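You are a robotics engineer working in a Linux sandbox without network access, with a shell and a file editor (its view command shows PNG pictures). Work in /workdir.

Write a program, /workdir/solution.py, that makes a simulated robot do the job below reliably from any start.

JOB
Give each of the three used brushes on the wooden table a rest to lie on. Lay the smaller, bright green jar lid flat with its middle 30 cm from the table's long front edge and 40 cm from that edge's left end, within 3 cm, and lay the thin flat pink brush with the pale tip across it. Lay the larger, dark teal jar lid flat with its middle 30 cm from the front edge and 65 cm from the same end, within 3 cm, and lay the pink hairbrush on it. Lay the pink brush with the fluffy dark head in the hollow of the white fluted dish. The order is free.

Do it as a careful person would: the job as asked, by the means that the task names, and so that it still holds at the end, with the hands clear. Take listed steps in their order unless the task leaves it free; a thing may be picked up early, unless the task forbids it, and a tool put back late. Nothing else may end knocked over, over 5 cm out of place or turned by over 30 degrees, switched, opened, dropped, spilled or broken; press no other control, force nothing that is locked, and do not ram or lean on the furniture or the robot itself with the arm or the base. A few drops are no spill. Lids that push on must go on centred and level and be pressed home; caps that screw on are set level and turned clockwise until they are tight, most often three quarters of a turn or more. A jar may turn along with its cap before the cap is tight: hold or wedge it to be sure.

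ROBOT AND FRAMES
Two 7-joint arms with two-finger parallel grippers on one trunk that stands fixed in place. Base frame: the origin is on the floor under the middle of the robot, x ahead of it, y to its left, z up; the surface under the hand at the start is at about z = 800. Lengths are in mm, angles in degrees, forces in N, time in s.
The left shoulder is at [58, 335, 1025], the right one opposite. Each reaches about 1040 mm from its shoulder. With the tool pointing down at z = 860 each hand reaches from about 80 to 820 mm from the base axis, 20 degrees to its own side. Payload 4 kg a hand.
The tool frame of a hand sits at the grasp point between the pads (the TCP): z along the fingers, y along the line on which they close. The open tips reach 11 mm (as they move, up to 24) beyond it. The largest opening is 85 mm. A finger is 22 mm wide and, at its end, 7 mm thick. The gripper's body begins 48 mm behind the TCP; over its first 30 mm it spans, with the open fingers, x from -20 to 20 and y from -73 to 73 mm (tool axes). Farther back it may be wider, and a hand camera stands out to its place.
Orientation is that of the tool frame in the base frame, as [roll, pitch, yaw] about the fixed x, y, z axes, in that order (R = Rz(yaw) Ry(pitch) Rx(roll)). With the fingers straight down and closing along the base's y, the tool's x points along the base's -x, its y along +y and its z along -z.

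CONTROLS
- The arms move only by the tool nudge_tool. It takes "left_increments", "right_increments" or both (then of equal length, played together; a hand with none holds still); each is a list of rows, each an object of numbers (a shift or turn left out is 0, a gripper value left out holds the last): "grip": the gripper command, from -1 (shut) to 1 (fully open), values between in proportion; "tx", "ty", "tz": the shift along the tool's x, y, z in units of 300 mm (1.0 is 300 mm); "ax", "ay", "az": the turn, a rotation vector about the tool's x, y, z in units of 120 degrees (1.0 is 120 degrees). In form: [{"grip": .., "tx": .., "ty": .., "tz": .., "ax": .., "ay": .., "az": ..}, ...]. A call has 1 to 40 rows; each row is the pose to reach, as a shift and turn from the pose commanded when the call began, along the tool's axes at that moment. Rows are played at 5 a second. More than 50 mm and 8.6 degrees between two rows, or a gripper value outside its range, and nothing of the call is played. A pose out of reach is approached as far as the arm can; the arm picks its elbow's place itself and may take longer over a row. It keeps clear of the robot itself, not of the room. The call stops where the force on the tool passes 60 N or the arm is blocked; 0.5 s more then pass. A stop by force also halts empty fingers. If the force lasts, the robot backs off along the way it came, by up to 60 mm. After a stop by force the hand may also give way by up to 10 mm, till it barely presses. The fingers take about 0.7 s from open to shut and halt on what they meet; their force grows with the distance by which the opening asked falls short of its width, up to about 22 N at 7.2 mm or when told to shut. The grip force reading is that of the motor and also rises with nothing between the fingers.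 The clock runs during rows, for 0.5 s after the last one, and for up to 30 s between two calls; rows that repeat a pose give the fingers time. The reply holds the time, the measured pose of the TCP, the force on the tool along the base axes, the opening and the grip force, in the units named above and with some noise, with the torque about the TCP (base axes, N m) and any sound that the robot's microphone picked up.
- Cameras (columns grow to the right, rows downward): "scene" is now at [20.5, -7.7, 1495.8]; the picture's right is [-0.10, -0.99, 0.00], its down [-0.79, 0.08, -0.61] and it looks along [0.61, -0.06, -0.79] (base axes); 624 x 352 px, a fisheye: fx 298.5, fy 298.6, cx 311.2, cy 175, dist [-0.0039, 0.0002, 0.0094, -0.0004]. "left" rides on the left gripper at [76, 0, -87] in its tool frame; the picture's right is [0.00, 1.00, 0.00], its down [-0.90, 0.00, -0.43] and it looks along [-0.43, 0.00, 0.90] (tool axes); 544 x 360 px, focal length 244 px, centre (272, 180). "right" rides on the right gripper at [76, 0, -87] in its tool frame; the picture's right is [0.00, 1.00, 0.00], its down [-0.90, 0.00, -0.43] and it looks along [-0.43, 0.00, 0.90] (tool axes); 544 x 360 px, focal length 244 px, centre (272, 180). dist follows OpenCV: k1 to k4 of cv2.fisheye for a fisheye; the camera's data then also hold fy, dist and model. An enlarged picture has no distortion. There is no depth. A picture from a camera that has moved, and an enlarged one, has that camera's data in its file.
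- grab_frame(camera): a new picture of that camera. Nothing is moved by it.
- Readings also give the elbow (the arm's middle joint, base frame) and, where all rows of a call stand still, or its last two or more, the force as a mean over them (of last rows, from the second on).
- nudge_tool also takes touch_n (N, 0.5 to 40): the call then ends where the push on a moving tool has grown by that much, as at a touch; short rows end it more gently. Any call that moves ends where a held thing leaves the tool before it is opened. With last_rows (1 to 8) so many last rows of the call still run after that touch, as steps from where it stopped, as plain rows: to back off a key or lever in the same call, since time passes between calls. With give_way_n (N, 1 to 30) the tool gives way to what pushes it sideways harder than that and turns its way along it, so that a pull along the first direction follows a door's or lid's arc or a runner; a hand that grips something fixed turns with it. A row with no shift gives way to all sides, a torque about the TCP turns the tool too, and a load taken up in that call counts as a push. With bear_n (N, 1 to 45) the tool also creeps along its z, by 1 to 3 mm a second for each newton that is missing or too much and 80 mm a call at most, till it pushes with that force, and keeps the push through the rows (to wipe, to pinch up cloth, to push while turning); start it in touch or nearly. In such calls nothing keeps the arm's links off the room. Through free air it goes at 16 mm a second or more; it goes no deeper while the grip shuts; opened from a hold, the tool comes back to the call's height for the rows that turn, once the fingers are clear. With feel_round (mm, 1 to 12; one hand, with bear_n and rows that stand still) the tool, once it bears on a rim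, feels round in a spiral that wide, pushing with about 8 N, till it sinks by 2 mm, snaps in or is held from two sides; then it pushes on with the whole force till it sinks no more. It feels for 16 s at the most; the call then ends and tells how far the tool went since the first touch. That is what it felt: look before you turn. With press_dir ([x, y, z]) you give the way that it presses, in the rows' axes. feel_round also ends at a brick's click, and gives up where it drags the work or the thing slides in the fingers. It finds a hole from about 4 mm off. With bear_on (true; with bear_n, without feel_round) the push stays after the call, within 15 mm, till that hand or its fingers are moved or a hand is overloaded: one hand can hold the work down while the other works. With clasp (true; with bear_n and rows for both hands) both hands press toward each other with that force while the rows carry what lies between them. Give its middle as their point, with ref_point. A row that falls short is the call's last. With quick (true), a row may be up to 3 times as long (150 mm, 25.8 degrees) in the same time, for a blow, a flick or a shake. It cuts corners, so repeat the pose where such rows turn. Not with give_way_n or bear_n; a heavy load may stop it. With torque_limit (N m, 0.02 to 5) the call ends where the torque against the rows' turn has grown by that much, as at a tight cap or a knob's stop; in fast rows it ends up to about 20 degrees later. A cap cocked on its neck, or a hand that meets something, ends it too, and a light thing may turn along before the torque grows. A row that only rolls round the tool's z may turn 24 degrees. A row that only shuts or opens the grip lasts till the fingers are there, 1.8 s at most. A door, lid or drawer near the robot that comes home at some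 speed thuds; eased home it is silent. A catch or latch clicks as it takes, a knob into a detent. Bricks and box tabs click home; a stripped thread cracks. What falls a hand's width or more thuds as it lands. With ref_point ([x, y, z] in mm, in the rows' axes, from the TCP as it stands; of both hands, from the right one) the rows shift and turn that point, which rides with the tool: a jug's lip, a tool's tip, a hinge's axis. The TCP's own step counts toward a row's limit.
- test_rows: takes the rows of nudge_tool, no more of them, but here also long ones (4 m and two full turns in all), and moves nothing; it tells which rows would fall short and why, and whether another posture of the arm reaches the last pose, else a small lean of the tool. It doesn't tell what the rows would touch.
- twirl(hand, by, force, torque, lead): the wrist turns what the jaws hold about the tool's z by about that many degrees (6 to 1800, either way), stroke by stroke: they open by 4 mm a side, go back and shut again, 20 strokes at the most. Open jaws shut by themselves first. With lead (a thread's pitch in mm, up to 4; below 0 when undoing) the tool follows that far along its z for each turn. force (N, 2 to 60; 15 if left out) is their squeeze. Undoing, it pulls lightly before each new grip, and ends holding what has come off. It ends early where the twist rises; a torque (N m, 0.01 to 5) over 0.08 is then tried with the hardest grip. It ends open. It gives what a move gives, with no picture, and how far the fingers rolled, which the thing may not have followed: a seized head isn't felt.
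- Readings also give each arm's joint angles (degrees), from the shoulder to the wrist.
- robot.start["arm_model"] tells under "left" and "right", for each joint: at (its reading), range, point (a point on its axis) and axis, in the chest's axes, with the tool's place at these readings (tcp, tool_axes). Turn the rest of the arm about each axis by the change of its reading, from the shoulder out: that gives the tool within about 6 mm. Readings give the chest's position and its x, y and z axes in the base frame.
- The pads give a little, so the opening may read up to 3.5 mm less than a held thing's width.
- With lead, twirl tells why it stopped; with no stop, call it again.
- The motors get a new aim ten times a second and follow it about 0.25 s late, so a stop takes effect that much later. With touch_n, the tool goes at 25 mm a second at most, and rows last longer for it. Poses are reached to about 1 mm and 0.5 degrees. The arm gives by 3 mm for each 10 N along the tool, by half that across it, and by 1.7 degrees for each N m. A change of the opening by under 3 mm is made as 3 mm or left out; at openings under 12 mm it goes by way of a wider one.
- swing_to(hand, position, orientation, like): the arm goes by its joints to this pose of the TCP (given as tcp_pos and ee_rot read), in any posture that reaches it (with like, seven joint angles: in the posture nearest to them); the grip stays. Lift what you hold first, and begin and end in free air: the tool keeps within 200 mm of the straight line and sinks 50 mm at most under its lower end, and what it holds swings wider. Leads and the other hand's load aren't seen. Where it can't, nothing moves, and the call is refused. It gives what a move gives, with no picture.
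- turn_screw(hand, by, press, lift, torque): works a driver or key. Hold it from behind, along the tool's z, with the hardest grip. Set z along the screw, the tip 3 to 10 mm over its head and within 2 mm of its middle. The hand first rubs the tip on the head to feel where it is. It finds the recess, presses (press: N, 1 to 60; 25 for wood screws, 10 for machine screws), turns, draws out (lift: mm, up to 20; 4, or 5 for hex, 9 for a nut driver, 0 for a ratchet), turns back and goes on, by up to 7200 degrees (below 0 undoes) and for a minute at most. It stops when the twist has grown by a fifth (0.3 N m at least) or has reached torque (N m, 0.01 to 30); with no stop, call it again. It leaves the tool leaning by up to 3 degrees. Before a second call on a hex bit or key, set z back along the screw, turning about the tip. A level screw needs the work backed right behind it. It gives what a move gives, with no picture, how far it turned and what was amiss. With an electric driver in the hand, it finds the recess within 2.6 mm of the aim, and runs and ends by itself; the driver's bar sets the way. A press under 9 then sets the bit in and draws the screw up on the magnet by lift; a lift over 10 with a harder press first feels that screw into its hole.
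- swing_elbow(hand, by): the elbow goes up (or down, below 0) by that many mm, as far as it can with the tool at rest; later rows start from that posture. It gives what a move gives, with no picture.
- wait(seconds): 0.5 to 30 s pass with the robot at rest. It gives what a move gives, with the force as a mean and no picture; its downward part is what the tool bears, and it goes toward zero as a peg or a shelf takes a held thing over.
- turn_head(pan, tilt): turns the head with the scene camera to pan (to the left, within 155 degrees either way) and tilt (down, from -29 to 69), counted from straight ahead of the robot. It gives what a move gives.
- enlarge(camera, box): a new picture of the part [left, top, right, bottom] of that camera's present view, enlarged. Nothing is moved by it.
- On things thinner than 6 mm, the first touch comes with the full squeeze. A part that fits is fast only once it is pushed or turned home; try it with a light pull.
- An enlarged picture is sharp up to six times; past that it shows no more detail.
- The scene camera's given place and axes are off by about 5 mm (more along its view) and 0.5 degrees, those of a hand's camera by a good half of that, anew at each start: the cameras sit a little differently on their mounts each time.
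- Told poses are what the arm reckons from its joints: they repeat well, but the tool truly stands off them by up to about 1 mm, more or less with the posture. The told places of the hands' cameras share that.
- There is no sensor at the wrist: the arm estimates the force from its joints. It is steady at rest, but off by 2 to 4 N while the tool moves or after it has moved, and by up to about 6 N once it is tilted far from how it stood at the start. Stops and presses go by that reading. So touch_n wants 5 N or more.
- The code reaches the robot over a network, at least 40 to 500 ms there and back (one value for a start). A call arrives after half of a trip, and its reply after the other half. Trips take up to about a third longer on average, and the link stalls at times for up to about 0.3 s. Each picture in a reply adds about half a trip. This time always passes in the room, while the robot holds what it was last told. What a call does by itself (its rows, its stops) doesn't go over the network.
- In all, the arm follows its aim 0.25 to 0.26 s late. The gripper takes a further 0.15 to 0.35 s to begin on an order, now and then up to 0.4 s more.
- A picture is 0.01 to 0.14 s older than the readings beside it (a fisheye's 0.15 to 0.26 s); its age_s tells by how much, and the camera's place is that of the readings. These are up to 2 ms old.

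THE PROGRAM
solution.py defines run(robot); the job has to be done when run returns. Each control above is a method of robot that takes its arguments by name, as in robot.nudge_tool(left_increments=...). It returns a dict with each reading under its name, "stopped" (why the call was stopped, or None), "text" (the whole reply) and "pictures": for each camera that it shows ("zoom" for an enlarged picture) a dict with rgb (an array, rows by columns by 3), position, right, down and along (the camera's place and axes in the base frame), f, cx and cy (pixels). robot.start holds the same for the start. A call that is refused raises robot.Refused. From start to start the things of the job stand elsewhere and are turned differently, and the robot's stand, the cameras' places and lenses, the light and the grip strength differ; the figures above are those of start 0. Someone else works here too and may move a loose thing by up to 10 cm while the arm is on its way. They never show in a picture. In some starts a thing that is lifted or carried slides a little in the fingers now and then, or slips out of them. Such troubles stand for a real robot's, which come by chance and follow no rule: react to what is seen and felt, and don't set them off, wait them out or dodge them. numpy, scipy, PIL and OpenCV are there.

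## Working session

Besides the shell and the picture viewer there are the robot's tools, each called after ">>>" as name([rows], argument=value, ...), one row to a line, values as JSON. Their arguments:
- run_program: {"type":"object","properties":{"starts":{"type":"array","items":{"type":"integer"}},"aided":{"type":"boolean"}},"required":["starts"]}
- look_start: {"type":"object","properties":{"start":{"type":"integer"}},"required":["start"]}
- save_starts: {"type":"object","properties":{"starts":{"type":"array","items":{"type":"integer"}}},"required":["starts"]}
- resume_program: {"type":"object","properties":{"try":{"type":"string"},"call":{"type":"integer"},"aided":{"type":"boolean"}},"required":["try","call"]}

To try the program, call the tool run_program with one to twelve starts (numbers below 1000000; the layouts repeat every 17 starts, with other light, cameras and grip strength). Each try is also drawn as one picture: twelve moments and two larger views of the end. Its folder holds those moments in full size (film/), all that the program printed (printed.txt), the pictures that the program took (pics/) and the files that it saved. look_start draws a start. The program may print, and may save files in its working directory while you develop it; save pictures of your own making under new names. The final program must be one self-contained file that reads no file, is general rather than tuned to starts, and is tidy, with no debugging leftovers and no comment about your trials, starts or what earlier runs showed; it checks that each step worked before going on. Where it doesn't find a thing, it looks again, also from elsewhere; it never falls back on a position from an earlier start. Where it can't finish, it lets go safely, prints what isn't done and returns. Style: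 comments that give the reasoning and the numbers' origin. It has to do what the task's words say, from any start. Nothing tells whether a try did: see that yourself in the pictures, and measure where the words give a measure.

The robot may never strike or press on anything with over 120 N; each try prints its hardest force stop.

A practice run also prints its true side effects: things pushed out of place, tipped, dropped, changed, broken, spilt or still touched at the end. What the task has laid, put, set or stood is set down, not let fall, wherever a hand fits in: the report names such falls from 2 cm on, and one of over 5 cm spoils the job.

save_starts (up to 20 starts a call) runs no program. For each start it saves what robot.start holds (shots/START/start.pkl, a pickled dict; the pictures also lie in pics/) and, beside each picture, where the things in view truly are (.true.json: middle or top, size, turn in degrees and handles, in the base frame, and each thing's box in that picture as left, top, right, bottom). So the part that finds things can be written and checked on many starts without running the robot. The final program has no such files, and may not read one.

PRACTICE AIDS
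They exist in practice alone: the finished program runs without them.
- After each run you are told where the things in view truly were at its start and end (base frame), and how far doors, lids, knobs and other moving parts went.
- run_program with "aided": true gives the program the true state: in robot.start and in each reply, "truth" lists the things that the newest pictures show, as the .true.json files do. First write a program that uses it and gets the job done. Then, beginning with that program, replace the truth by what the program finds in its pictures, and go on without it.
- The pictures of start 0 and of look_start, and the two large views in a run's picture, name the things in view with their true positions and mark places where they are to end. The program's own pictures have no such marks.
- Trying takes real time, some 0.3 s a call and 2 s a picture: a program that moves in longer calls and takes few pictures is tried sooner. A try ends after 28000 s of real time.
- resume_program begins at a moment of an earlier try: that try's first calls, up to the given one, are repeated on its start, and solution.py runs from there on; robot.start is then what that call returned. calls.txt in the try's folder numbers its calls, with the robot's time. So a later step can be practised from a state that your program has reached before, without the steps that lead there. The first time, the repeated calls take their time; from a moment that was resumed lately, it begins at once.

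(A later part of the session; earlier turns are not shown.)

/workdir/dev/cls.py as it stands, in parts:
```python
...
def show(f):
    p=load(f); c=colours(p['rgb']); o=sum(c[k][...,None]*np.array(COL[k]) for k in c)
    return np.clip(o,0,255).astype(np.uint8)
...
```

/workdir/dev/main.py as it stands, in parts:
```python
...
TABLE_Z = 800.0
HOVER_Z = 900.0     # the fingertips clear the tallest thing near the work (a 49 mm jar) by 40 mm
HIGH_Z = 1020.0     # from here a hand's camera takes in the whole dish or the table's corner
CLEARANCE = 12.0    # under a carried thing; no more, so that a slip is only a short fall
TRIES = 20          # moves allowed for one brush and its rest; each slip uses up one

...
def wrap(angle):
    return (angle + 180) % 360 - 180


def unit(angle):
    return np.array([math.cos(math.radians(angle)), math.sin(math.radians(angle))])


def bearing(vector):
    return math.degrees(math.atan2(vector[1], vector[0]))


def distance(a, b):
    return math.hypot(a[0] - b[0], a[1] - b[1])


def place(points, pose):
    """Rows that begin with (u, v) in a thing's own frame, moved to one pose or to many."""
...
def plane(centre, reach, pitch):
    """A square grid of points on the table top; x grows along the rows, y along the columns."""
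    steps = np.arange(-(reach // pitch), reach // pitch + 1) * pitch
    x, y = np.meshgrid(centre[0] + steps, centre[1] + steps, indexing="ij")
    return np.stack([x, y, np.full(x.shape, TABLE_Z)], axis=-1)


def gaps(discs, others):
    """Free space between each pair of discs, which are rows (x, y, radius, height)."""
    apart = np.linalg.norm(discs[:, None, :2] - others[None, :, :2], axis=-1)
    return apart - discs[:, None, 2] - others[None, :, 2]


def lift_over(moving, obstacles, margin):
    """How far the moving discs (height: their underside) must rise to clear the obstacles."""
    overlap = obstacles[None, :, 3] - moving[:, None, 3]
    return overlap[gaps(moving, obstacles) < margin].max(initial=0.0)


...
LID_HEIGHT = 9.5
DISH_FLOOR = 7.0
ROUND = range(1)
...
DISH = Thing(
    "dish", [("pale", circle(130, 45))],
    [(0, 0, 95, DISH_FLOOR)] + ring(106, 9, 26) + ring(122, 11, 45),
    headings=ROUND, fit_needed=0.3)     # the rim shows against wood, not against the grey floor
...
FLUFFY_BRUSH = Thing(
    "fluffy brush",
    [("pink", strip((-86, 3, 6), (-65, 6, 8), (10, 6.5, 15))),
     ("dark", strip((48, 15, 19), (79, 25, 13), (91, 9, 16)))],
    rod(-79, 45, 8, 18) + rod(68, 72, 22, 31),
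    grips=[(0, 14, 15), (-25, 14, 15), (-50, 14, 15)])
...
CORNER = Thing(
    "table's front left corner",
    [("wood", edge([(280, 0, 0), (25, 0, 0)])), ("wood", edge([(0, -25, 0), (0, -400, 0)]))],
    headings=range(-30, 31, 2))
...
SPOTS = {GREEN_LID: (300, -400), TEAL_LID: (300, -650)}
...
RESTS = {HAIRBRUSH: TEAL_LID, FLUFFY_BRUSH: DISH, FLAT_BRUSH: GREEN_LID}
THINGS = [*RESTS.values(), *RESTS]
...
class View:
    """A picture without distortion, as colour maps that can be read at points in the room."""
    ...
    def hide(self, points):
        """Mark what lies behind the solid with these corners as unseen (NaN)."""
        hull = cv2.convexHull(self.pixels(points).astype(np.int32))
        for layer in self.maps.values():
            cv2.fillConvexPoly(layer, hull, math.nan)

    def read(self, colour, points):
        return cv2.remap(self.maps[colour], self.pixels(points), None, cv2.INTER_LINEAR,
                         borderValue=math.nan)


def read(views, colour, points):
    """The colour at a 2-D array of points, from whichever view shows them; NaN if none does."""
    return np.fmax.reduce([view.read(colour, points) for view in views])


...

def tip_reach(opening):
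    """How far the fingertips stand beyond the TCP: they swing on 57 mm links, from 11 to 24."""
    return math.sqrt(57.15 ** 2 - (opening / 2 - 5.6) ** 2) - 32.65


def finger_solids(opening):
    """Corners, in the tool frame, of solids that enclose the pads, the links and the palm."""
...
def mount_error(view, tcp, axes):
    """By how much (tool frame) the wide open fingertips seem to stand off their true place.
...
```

```bash
cd /workdir/dev && grep -h -o "[^]]*left the tool[^[]*" ../runs/00[56]*/printed.txt | sed 's/^ *//' | sort | uniq -c | head -3; python3 - <<'EOF'
s=open('main.py').read()
s=s.replace('''def tip_reach(opening):''','''def locate(thing, views, expected, reach, height=0.0):
    """The thing's pose, or None if the pictures do not show it.

    A partial match can confirm the expected place. Elsewhere most of the outline has to match,
    since one brush's handle alone looks much like another's.
    """
    pose, match, seen = fit(thing, views, expected, reach, height)
    confirmed = distance(pose, expected) < 25 and match > thing.fit_needed and seen > 0.25
    return pose if confirmed or match * seen > CLEAR_MATCH else None


def tip_reach(opening):''')
s=s.replace('''TRIES = 20 ''','''CLEAR_MATCH = 0.45  # things in full view score 0.55 to 0.95, look-alikes 0.4 at the most
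TRIES = 20 ''')
s+='''

# ---------------------------------------------------------------- the arms

def tool_axes(yaw, lean):
    return Rotation.from_euler("ZXY", [yaw, 180, lean], degrees=True).as_matrix()


def finger_discs(opening):
    """The fingers as discs (u, v, radius, underside): they widen from the tips to the palm."""
    return [(0, side * (opening / 2 + out), radius, underside) for side in (1, -1)
            for out, radius, underside in ((0, 11, 0), (12, 14, 25), (22, 18, 42))]


class Arm:
    """One arm, moved along straight lines with its fingers pointing down.

    The hand's heading, its yaw, is that of the tool's x, along which a held brush lies. Its lean
    is a tilt about the closing line: it gains reach and keeps both fingertips equally high.
    """

    def __init__(self, robot, name):
        self.robot, self.name = robot, name
        self.side = 1 if name == "left" else -1
        self.shoulder = np.array([58, 335 * self.side, 1025])
        self.mount_errors = []
        self.note(robot.start)

    def note(self, reply):
        self.tcp = np.array(reply[f"{self.name}_tcp_pos"], float)
        self.axes = Rotation.from_euler("xyz", reply[f"{self.name}_ee_rot"], degrees=True).as_matrix()
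        self.opening = reply[f"{self.name}_gripper_width"]
        self.squeeze = reply[f"{self.name}_gripper_force"]
        # The last joint tells on which of its turns the wrist is, so that it is never wound up.
        rough = self.azimuth(self.tcp) - self.side * reply[f"{self.name}_joint angles"][6]
        self.yaw = rough + wrap(bearing(self.axes[:, 1]) + 90 - rough)
        self.lean = math.degrees(math.asin(self.axes[2, 0]))
        self.pose = np.array([*self.tcp[:2], self.yaw])

    def azimuth(self, spot):
        return bearing(np.subtract(spot[:2], self.shoulder[:2]))

    def pose_at(self, spot, heading):
        """The hand's pose over a spot, with the yaw counted within the wrist's one turn."""
        azimuth = self.azimuth(spot)
        return np.array([*spot[:2], azimuth + wrap(heading - azimuth)])

    def reaches(self, pose, z, lean):
        # The wrist lies 310 mm behind the TCP and gets 730 mm from the shoulder; the last joint
        # turns 175 degrees either way. Both limits are kept with some room.
        wrist = np.array([*pose[:2], z]) - 310 * tool_axes(pose[2], lean)[:, 2]
        return np.linalg.norm(wrist - self.shoulder) < 715 and abs(pose[2] - self.azimuth(pose)) < 155

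    def lean_for(self, pose, z):
        """The least lean with which the pose is in reach; 0 if none helps."""
        leans = sorted(np.arange(-25, 26, 2.5), key=abs)
        return next((lean for lean in leans if self.reaches(pose, z, lean)), 0.0)

    def nudge(self, rows, **options):
        reply = self.robot.nudge_tool(**{f"{self.name}_increments": rows}, **options)
        self.note(reply)
        return reply["stopped"]

    def move(self, pose, z, lean=None, opening=None, pace=45.0, **options):
        """Go straight there, by at most pace mm a row. Returns why it stopped early, or None."""
        start = np.array([*self.tcp, self.yaw, self.lean])
        way = np.array([*pose[:2], z, pose[2], self.lean if lean is None else lean]) - start
        count = math.ceil(max(1, np.linalg.norm(way[:3]) / pace, np.linalg.norm(way[3:]) / 8))
        if count > 20:      # 160 degrees: a row's turn has to stay under half a turn
            x, y, half_z, yaw, half_lean = start + way / 2
            return (self.move((x, y, yaw), half_z, half_lean, opening, pace, **options)
                    or self.move(pose, z, lean, opening, pace, **options))
        rows = []
        for share in [*np.arange(1, count + 1) / count, 1]:     # the last row lets it settle
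            shift = self.axes.T @ way[:3] * share / 300
            turn = Rotation.from_matrix(self.axes.T @ tool_axes(*(start + way * share)[3:]))
            values = map(float, [*shift, *turn.as_rotvec(degrees=True) / 120])
            rows.append(dict(zip(("tx", "ty", "tz", "ax", "ay", "az"), values)))
        if opening is not None:
            rows[0]["grip"] = opening / 42.5 - 1
        return self.nudge(rows, **options)

    def grip(self, opening):
        self.nudge([{"grip": opening / 42.5 - 1}] * 2)

    def wait(self, seconds):
        self.note(self.robot.wait(seconds=seconds))

    def holds(self, width=None):
        """Whether the fingers press on something (of that width); a grip reads 22 N or more."""
        fits = self.opening > 4 if width is None else abs(self.opening - width) < 2.5
        return fits and self.squeeze > 10

    def rise(self):
        if self.tcp[2] < HOVER_Z - 5:
            self.move(self.pose, HOVER_Z, pace=20)

    def travel(self, pose, z):
        """Take the empty hand somewhere else, above everything on the table, and open it wide."""
        self.rise()
        self.move(pose, z, self.lean_for(pose, z), opening=85)

    def park(self):
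        """Out to its own side, clear of the other arm and of the head's view of the table."""
        pose = (350, 600 * self.side, -60 * self.side)
        if distance(pose, self.tcp) > 10:
            self.travel(pose, 1060)

    def view(self):
        """A new picture from this hand, corrected for its mount and with the fingers masked."""
        view = View(self.robot.grab_frame(camera=self.name)["pictures"][self.name])
        error = mount_error(view, self.tcp, self.axes) if self.opening > 84 else None
        if error is not None:
            self.mount_errors.append(error)
        if self.mount_errors:
            view.position -= self.axes @ np.median(self.mount_errors, axis=0)
        for solid in finger_solids(self.opening):
            view.hide(self.tcp + solid @ self.axes.T)
        return view


# ---------------------------------------------------------------- the job

class Stuck(Exception):
    """A part of the job cannot be done."""


class LostHold(Exception):
    """The carried thing is no longer in the fingers as it was gripped, or it met something."""


@dataclass
class Grasp:
    thing: Thing
    choice: tuple       # which of the thing's grips this is, and with which turn of the hand
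    hand: np.ndarray    # the hand's pose, z and lean when it shuts
    z: float
    lean: float
    opening: float      # before shutting, and to let go
    width: float        # when shut
    inside: np.ndarray  # the thing's pose in the hand's frame
    drop: float         # from the TCP down to the thing's underside

    def thing_pose(self, hand):
        return place([self.inside], hand)[0] + (0, 0, hand[2])

    def load(self):
        """Discs in the hand's frame for the thing and the fingers, by their undersides."""
        bulk = place(self.thing.bulk, self.inside) * (1, 1, 1, 0)
        return np.vstack([bulk, finger_discs(self.opening)])


class Job:
    def __init__(self, robot):
        self.robot = robot
        self.arms = [Arm(robot, "left"), Arm(robot, "right")]
        self.poses = {}             # where each thing was last seen
        self.spots = {}             # where each lid belongs
        self.unsettled = set()      # things that were not set down by touch, or went out of sight
        self.misses = Counter()     # grasps that failed, so that another is tried
        self.tries = Counter()
        self.table = np.empty((0, 2))       # points on the table top
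        self.clutter = np.empty((0, 4))     # discs for its border and for the other things on it

    # ---- what is where

    def support(self, thing, pose):
        """The height of what lies under a thing's middle: the table, a lid or the dish."""
        under = [place(rest.bulk, self.poses[rest]) for rest in RESTS.values()
                 if rest is not thing and rest in self.poses]
        return lift_over(np.array([[*pose[:2], 0, 0]]), np.vstack(under), 0) if under else 0.0

    def bulk(self, thing):
        pose = self.poses[thing]
        return place(thing.bulk, pose) + (0, 0, 0, self.support(thing, pose))

    def obstacles(self, but):
        return np.vstack([self.clutter] + [self.bulk(t) for t in self.poses if t is not but])

    def goal(self, thing):
        """Where the thing's seat belongs, as (x, y, height)."""
        if thing in self.spots:
            return (*self.spots[thing], 0.0)
        rest = RESTS[thing]
        return (*self.poses[rest][:2], DISH_FLOOR if rest is DISH else LID_HEIGHT)

    def in_place(self, thing):
        # A lid has 30 mm, of which measuring may use 10. The brushes balance on a lid up to
        # 20 mm off their seats. The dish's floor is as wide as the fluffy brush is long, and
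        # 25 mm off the middle an end just lies against the wall.
        if thing not in self.poses or thing in self.unsettled:
            return False
        if thing not in self.spots and RESTS.get(thing) not in self.poses:
            return False
        slack = 25 if thing is FLUFFY_BRUSH else 14
        return distance(place([(thing.seat, 0)], self.poses[thing])[0], self.goal(thing)) < slack

    # ---- looking

    def spot(self, thing, views, expected, reach):
        """Locate a thing that lies somewhere, minding the height of what it lies on."""
        height = self.support(thing, expected)
        pose = locate(thing, views, expected, reach, height)
        if pose is not None and self.support(thing, pose) != height:
            refit = locate(thing, views, pose, 15, self.support(thing, pose))
            return pose if refit is None else refit
        return pose

    def update(self, things, views, expected=None, reach=160):
        """Note where the views show these things, and return those that they do not show.

        The default reach covers the 100 mm by which somebody may have moved a thing.
        """
        missing = []
        for thing in things:
            pose = self.spot(thing, views, self.poses[thing] if expected is None else expected, reach)
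            if pose is None:
                missing.append(thing)
            else:
                self.poses[thing] = pose
        return missing

    def look(self, arm, things):
        """Update these things from the hand's camera, and sharpen the others' poses in passing."""
        views = [arm.view()]
        missing = self.update(things, views)
        for other in self.poses:
            if other not in things and distance(self.poses[other], arm.tcp) < 250:
                old = self.poses[other]
                pose, match, seen = fit(other, views, old, 20, self.support(other, old))
                if match * seen > CLEAR_MATCH:
                    self.poses[other] = pose
        return missing

    def survey(self, pan=0):
        """Two enlarged head pictures that together span the table, with the arms out of them."""
        for arm in self.arms:
            arm.park()
        self.robot.turn_head(pan=pan, tilt=55)
        return [View(self.robot.enlarge(camera="scene", box=box)["pictures"]["zoom"])
                for box in ([90, 55, 330, 295], [294, 55, 534, 295])]

    def overviews(self):
        """Ever other views of the table: the head's, ahead and to each side, then the hands'."""
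        for pan in (0, 25, -25):
            yield self.survey(pan)
        for arm in self.arms:
            for spot in itertools.product((400, 620), arm.side * np.array([450, 100])):
                arm.travel(arm.pose_at(spot, arm.azimuth(spot)), HIGH_Z)
                yield [arm.view()]
            arm.park()

    def search(self, things):
        """Look for things over all that the arms can reach; return those that are not found."""
        for views in self.overviews():
            things = self.update(things, views, *WORKSPACE)
            if not things:
                break
        return things

    def arm_for(self, *spots):
        """The arm that is nearer to these spots; the other one makes way."""
        near, far = sorted(self.arms, key=lambda arm: max(distance(s, arm.shoulder) for s in spots))
        far.park()
        return near

    def hover(self, thing, z, turn=0):
        arm = self.arm_for(self.poses[thing])
        arm.travel(arm.pose_at(self.poses[thing], arm.azimuth(self.poses[thing]) + turn), z)
        return arm

    def find(self, arm, things):
        """See these things anew: from where the hand is, else from other sides, else anywhere."""
        missing = self.look(arm, things)
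        for z, turn in ((HIGH_Z, 0), (HOVER_Z, 100), (HOVER_Z, -100)):
            if missing:
                missing = self.look(self.hover(missing[0], z, turn), missing)
        lost = self.search(missing) if missing else []
        for thing in missing:
            if thing not in lost:
                self.look(self.hover(thing, HOVER_Z), [thing])
                continue
            self.unsettled.add(thing)
            if thing not in SPOTS or not self.blocker(thing):   # a brush can hide a lid wholly
                raise Stuck(f"the {thing.name} is nowhere to be seen")

    def inspect(self, thing):
        self.find(self.hover(thing, HIGH_Z if thing is DISH else HOVER_Z), [thing])

    def measure_spots(self, views):
        """Find the table's corner with the head, then exactly with the left hand.

        The head also sees the table's front face and so puts the edge up to 20 mm too near. The
        hand looks from over the table top, where no side face shows.
        """
        for views in itertools.chain([views], self.overviews()):
            rough = locate(CORNER, views, *WORKSPACE)
            if rough is None:
                continue
            arm = self.arm_for(rough)
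            for inset, heading in ((130, -135), (160, 135), (100, -45)):
                arm.travel(arm.pose_at(place([(inset, -inset)], rough)[0], rough[2] + heading), 1060)
                corner = locate(CORNER, [arm.view()], rough, 45)
                if corner is not None:
                    corner[2] = (corner[2] + rough[2]) / 2      # both are good to half a degree
                    self.spots = {lid: place([spot], corner)[0] for lid, spot in SPOTS.items()}
                    return
        raise Stuck(f"the {CORNER.name} is nowhere to be seen")

    def map_table(self, views):
        """Note the table's border, and all on it that is neither wood nor a thing of the job."""
        grid = plane(*WORKSPACE, 8)
        wood = read(views, "wood", grid) > 0.5
        top = ndimage.binary_fill_holes(ndimage.binary_opening(wood))
        cells = grid[ndimage.binary_opening(top & ~wood)]
        # Nothing tells their height, so they count as a jar's; the border has none.
        others = np.array([(x, y, 5, 50) for x, y, _ in cells]).reshape(-1, 4)
        eye = views[0].position
        for thing, share in itertools.product(self.poses, (0, 0.5, 1)):
            cover = self.bulk(thing)        # seen from the head, it also covers a strip behind it
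            stretch = 1 / (1 - share * cover[:, 3:] / (eye[2] - TABLE_Z))
            cover[:, :2] = eye[:2] + (cover[:, :2] - eye[:2]) * stretch
            others = others[gaps(others, cover).min(axis=1) > 10]
        border = [(x, y, 0, 0) for x, y, _ in grid[ndimage.binary_dilation(top) & ~top]]
        self.clutter = np.vstack([others, np.reshape(border, (-1, 4))])
        self.table = grid[::3, ::3][top[::3, ::3]][:, :2]

    def disturbed(self):
        """The things that the head no longer sees where the hands last saw them."""
        views = self.survey()
        seen = {thing: self.spot(thing, views, pose, 30) for thing, pose in self.poses.items()}
        shifts = {thing: pose - self.poses[thing] for thing, pose in seen.items() if pose is not None}
        # The head's own error, of up to 15 mm, is nearly the same for all of them.
        common = np.median(list(shifts.values()), axis=0) if shifts else None
        return [thing for thing in seen if thing not in shifts or distance(shifts[thing], common) > 12]

    # ---- planning

    def plan_grasp(self, arm, thing):
        """The grip that leaves the fingers most room and asks for the least lean and turning."""
        pose = self.poses[thing]
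        support = self.support(thing, pose)
        obstacles = self.obstacles(but=thing)
        is_round = thing.headings is ROUND
        options = []
        for rank, turn in itertools.product(range(len(thing.grips)),
                                            range(-90, 91, 15) if is_round else (0, 180)):
            u, width, thickness = thing.grips[rank]
            opening = min(85, width + 30)
            hand = arm.pose_at(place([(u, 0)], pose)[0], (arm.azimuth(pose) if is_round else pose[2]) + turn)
            lean = arm.lean_for(hand, HOVER_Z)
            fingers = place(finger_discs(opening), hand)
            blocked, tight = (max(0, lift_over(fingers, obstacles, m) - support) for m in (3, 20))
            cost = (5 * blocked + 0.2 * tight + 15 * rank + 2 * abs(lean) + 0.04 * abs(hand[2] - arm.yaw)
                    + 20 * self.misses[thing, rank, turn] + 1000 * (not arm.reaches(hand, HOVER_Z, lean)))
            # The shut pads end 1.5 mm over the support, or over a low neighbour if that leaves
            # them 4 mm to hold. Leaning swings them forward and lowers one corner (11 mm out).
            tip, sin, cos = tip_reach(width), math.sin(math.radians(lean)), math.cos(math.radians(lean))
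            drop = 1.5 + (blocked if blocked < thickness - 4 else 0) + tip * cos + 11 * abs(sin)
            hand[:2] -= tip * sin * unit(hand[2])
            inside = place([pose - hand], (0, 0, -hand[2]))[0]
            options.append((cost, Grasp(thing, (thing, rank, turn), hand, TABLE_Z + support + drop,
                                        lean, opening, width, inside, drop)))
        return min(options, key=lambda option: option[0])[1]

    def plan_landing(self, arm, grasp, goal):
        """The hand's pose that puts the seat on the goal, turned for room and little else."""
        obstacles = self.obstacles(but=grasp.thing)
        obstacles = obstacles[obstacles[:, 3] > goal[2]]
        seat = place([(grasp.thing.seat, 0)], grasp.inside)
        options = []
        for yaw in arm.yaw + np.arange(-180, 180, 10):
            hand = arm.pose_at(goal[:2] - place(seat, (0, 0, yaw))[0], yaw)
            load = place(grasp.load(), hand)
            in_the_way = obstacles[None, :, 3] > goal[2] + load[:, None, 3]
            room = gaps(load, obstacles)[in_the_way].min(initial=40)
            cost = 0.1 * abs(hand[2] - arm.yaw) - room + 1000 * (not arm.reaches(hand, HOVER_Z, grasp.lean))
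            options.append((cost, hand))
        return min(options, key=lambda option: option[0])[1]

    def blocker(self, lid):
        """A brush that lies on the lid or on its spot, if there is one."""
        needed = np.array([(*self.poses[lid][:2], 36, 0), (*self.spots[lid], 44, 0)])
        return next((brush for brush in RESTS
                     if brush in self.poses and gaps(needed, self.bulk(brush)).min() < 0), None)

    def free_spot(self, brush):
        """A goal on the bare table for a brush that is in the way: near, and toward the robot."""
        pose = self.poses[brush]
        taken = np.vstack([self.obstacles(but=brush), [(*s, 36, 0) for s in self.spots.values()]])
        for cell in sorted(self.table, key=lambda cell: distance(cell, pose) + 0.5 * cell[0]):
            if gaps(place(brush.bulk, (*cell, pose[2])), taken).min() > 45:
                return (*cell, 0.0)
        raise Stuck(f"there is no room to put the {brush.name} aside")

    # ---- handling

    def pick(self, arm, thing):
        """Come down on the thing and grip it. Returns the grasp, or None if that failed."""
        grasp = self.plan_grasp(arm, thing)
        arm.travel(grasp.hand, HOVER_Z)
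        self.find(arm, [thing])
        grasp = self.plan_grasp(arm, thing)
        if distance(grasp.hand, arm.tcp) > 35 or arm.tcp[2] > HOVER_Z + 5:
            return None     # it was seen from too far off to aim by
        arm.move(grasp.hand, HOVER_Z, grasp.lean, grasp.opening)
        arm.move(grasp.hand, grasp.z, grasp.lean, pace=5, touch_n=7)
        aim = self.poses[thing]
        if self.look(arm, [thing]) or distance(aim, self.poses[thing]) > 8:
            print(f"The {thing.name} is not between the fingers; looking for it again.")
            return None
        if distance(grasp.hand, arm.tcp) < 4 and arm.tcp[2] < grasp.z + 3:
            arm.grip(0)
            if arm.holds() and 0.6 * grasp.width < arm.opening < grasp.width + 8:
                grasp.width = arm.opening
                return grasp
            arm.grip(grasp.opening)
        print(f"The fingers did not get hold of the {thing.name}; trying again.")
        self.misses[grasp.choice] += 1
        return None

    def check_hold(self, arm, grasp, stopped=None):
        self.poses[grasp.thing] = grasp.thing_pose(arm.pose)
        if not stopped and not arm.holds(grasp.width):
            arm.wait(0.5)   # one more reading, so as not to let go of what is still held
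        if stopped or not arm.holds(grasp.width):
            raise LostHold(stopped or "the grip changed")

    def carry(self, arm, grasp, hand):
        """Carry the thing just over what lies on its way, in short legs with a check after each.

        Fingers that lose a brush may catch its bristles; they must not drag it far.
        """
        obstacles = self.obstacles(but=grasp.thing)
        legs = math.ceil(max(1, distance(hand, arm.pose) / 60, abs(hand[2] - arm.yaw) / 30))
        for start, end in itertools.pairwise(np.linspace(arm.pose, hand, legs + 1)):
            swept = place(grasp.load(), np.linspace(start, end, 6)).reshape(-1, 4)
            z = TABLE_Z + grasp.drop + lift_over(swept, obstacles, 20) + CLEARANCE
            if z > arm.tcp[2] + 3:
                self.check_hold(arm, grasp, arm.move(start, z, grasp.lean, pace=15))
            elif z < arm.tcp[2] - 3:
                self.check_hold(arm, grasp, arm.move(start, z, grasp.lean, pace=5, touch_n=8))
            self.check_hold(arm, grasp, arm.move(end, z, grasp.lean, pace=20))

    def lower(self, arm, grasp, height):
        """Lower the thing till it touches. Returns whether that was at about the given height."""
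        hand, on_table = arm.pose, TABLE_Z + grasp.drop
        if arm.tcp[2] > on_table + height + 8:
            arm.move(hand, on_table + height + 5, pace=5, touch_n=7)
        if arm.holds():
            arm.move(hand, on_table - 4, pace=1.5, touch_n=5)
        return arm.tcp[2] < on_table + height + 12

    def deliver(self, arm, grasp, aside):
        """Take the gripped thing to its goal, or to the spot aside, and set it down there."""
        thing = grasp.thing
        self.carry(arm, grasp, self.plan_landing(arm, grasp, aside or self.goal(thing)))
        # On the way the thing may have slid along the pads, and its rest may have been moved.
        views = [arm.view()]
        pose = locate(thing, views, self.poses[thing], 30, arm.tcp[2] - grasp.drop - TABLE_Z)
        if pose is not None:
            grasp.inside[0] = (pose[:2] - arm.tcp[:2]) @ unit(arm.yaw)
        if thing in RESTS and not aside:
            self.update([RESTS[thing]], views)
        goal = aside or self.goal(thing)
        self.carry(arm, grasp, self.plan_landing(arm, grasp, goal))
        landed = self.lower(arm, grasp, goal[2])
        self.check_hold(arm, grasp)
        if not landed:
            print(f"Something is in the way of the {thing.name}; taking it back.")
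            arm.move(arm.pose, arm.tcp[2] + CLEARANCE, pace=15)
            self.check_hold(arm, grasp, arm.move(grasp.hand, max(arm.tcp[2], HOVER_Z - 20), pace=20))
            self.lower(arm, grasp, grasp.z - grasp.drop - TABLE_Z)

    def shift(self, thing, aside=None):
        """One try at taking a thing to its goal (or aside), and a look at how it ended."""
        arm = self.arm_for(self.poses[thing], aside or self.goal(thing))
        grasp = self.pick(arm, thing)
        if grasp is None:
            return
        self.unsettled.add(thing)
        try:
            self.deliver(arm, grasp, aside)
            self.unsettled.remove(thing)
        except (LostHold, self.robot.Refused) as trouble:
            print(f"Lost the hold on the {thing.name} ({trouble}); taking it up anew.")
            if arm.holds():
                self.lower(arm, grasp, 0)
        arm.grip(grasp.opening)
        arm.travel(arm.pose, HOVER_Z)
        rest = RESTS.get(thing)
        near_rest = rest in self.poses and distance(self.poses[rest], arm.tcp) < 200
        self.find(arm, [rest, thing] if near_rest else [thing])

    def arrange(self, brush, rest):
        """Put the rest on its spot, if it has one, and the brush on the rest."""
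        for thing in (brush, rest):
            if thing not in self.poses:
                raise Stuck(f"the {thing.name} is nowhere to be seen")
        if rest is DISH and not self.in_place(brush):
            self.inspect(DISH)
        while True:
            rest_ready = rest is DISH or self.in_place(rest)
            if rest_ready and self.in_place(brush):
                return
            self.tries[brush] += 1
            if self.tries[brush] > TRIES:
                raise Stuck(f"{TRIES} tries did not get the {brush.name} onto its rest")
            if rest_ready:
                self.shift(brush)
            elif blocker := self.blocker(rest):
                self.shift(blocker, aside=self.free_spot(blocker))
            else:
                self.shift(rest)

    def work(self):
        views = self.survey()
        missing = self.update(THINGS, views, *WORKSPACE)
        if missing:
            self.search(missing)
        self.map_table(views)
        self.measure_spots(views)
        for _ in range(3):
            for brush, rest in RESTS.items():
                try:
                    self.arrange(brush, rest)
                except Stuck as reason:
                    print(f"Leaving the {brush.name}: {reason}.")
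            for thing in self.disturbed():
                self.inspect(thing)
            if not self.undone():
                return

    def undone(self):
        return [thing for thing in (*SPOTS, *RESTS) if not self.in_place(thing)]


def run(robot):
    job = Job(robot)
    try:
        job.work()
    except (Stuck, robot.Refused) as reason:
        print(f"Stopping: {reason}.")
    for arm in job.arms:
        arm.park()
    for thing in job.undone():
        print(f"Not done: the {thing.name} is not known to be in its place.")
    if not job.undone():
        print("Done: both lids are on their spots and each brush is on its rest.")
'''
s=s.replace('''HOVER_Z = 900.0 ''','''WORKSPACE = (550, 0, 0), 750    # the middle and half width of a square round all the arms reach
HOVER_Z = 900.0 ''')
open('main.py','w').write(s)
EOF
cat > dbg.py <<'EOF'


# ======== development wrapper (not part of the final program)
import json as _json
_f = open('debug.txt', 'w'); _n = [0]; _log = []; _truth = {}
def _w(*a): print(*a, file=_f, flush=True)
_print = print
def print(*a, **k):
    _print(*a, **k)
    if 'file' not in k: _print('>>>', *a, file=_f, flush=True)
def _r(x, d=1): return np.round(np.array(x, float), d).tolist()
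class _Robot:
    def __init__(s, r): s.r = r; s.start = r.start; s.Refused = r.Refused; s.state = dict(r.start)
    def __getattr__(s, name):
        def call(**kw):
            rep = getattr(s.r, name)(**kw); _n[0] += 1; s.state.update(rep)
            if name in ('grab_frame', 'enlarge'):
                cam = kw['camera']
                _log.append(dict(call=_n[0], cam=cam, truth=rep.get('truth', []), state={k: s.state[k] for k in s.state if k.startswith(cam + '_')}))
                _json.dump(_log, open('log2.json', 'w')); _w(_n[0], name, cam)
            elif name == 'nudge_tool':
                h = 'left' if 'left_increments' in kw else 'right'
                snd = [l for l in rep['text'].split('\n') if 'sound' in l or 'hear' in l]
                _w(_n[0], 't%.0f' % rep['time_s'], h, len(kw[h + '_increments']), kw.get('touch_n', ''), rep[h + '_tcp_pos'], _r(rep[h + '_ee_rot'], 0), 'F', rep[h + '_force'], 'w', rep[h + '_gripper_width'], rep[h + '_gripper_force'], 'j', _r(rep[h + '_joint angles'], 0)[2::2], rep['stopped'] or '', *snd)
            else: _w(_n[0], name, kw)
            for t in rep.get('truth', []):
                if t['name'] in ('lid', 'flat mask brush', 'hairbrush', 'makeup brush', 'pie dish'):
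                    key = t['name'] + str(t['centre'] + [t['yaw'], t['tilt']])
                    if key not in _truth: _truth[key] = 1; _w('        truth', key)
            return rep
        return call
_fit = fit
def fit(thing, views, expected, reach, height=0.0):
    r = _fit(thing, views, expected, reach, height)
    if reach != 20 or r[1] * r[2] > CLEAR_MATCH: _w('      fit', thing.name, 'reach', reach, 'h %.0f' % height, _r(r[0]), 'moved %.0f' % distance(r[0], expected), 'q %.2f seen %.2f' % r[1:])
    return r
_run = run
def run(robot): _run(_Robot(robot))
EOF
cat > build.sh <<'EOF'
#!/bin/sh
cd /workdir; if [ "$1" = clean ]; then cp dev/main.py solution.py; else cat dev/main.py dev/dbg.py > solution.py; fi
EOF
chmod +x build.sh; ./build.sh; python3 -c "import main"; python3 -m pyflakes main.py 2>&1 | head; wc -l main.py
```

```text
      3 stopped in row 1 (right hand): the held thing left the tool; the comma
      1 stopped in row 2 (right hand): the held thing left the tool; the comma
      1 stopped in row 2 (right hand): the held thing left the tool; the commanded pose is now the measured one 
python3.13: No module named pyflakes
894 main.py
```

>>> run_program(starts=[0])

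```text
start 0: the program ran to its end; ended at 183 s after 114 calls; force stops 0; side effects: none; picture: runs/009_start0/film.png
truly, at the start (base frame, mm): lid middle [530.0, 299.0, 805.0], turned -90.0 degrees; wooden table top [835.0, -100.0, 800.0], turned -90.0 degrees; flat mask brush middle [400.0, 249.0, 804.0], turned -90.0 degrees; lid middle [720.0, -251.0, 805.0], turned -90.0 degrees; hairbrush middle [491.0, 49.0, 820.0], turned -90.0 degrees; makeup brush middle [363.0, -43.0, 816.0], turned 93.0 degrees; dish top [495.0, -374.0, 807.0], turned 87.0 degrees; pie dish middle [495.0, -374.0, 822.0], turned 87.0 degrees; comb middle [420.0, 469.0, 802.0], turned 0.0 degrees; clay mask jar middle [776.0, 148.0, 825.0], turned 84.0 degrees
truly, at the end (base frame, mm): lid middle [620.0, 155.0, 805.0], turned -90.0 degrees; wooden table top [835.0, -100.0, 800.0], turned -90.0 degrees; flat mask brush middle [620.0, 155.0, 813.0], turned -90.0 degrees; lid middle [620.0, -96.0, 805.0], turned -94.0 degrees; hairbrush middle [621.0, -81.0, 829.0], turned -90.0 degrees; makeup brush middle [497.0, -376.0, 823.0], turned 92.0 degrees; dish top [495.0, -374.0, 807.0], turned 87.0 degrees; comb middle [420.0, 469.0, 802.0], turned 0.0 degrees; pie dish middle [495.0, -374.0, 822.0], turned 87.0 degrees
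Done: both lids are on their spots and each brush is on its rest.
```

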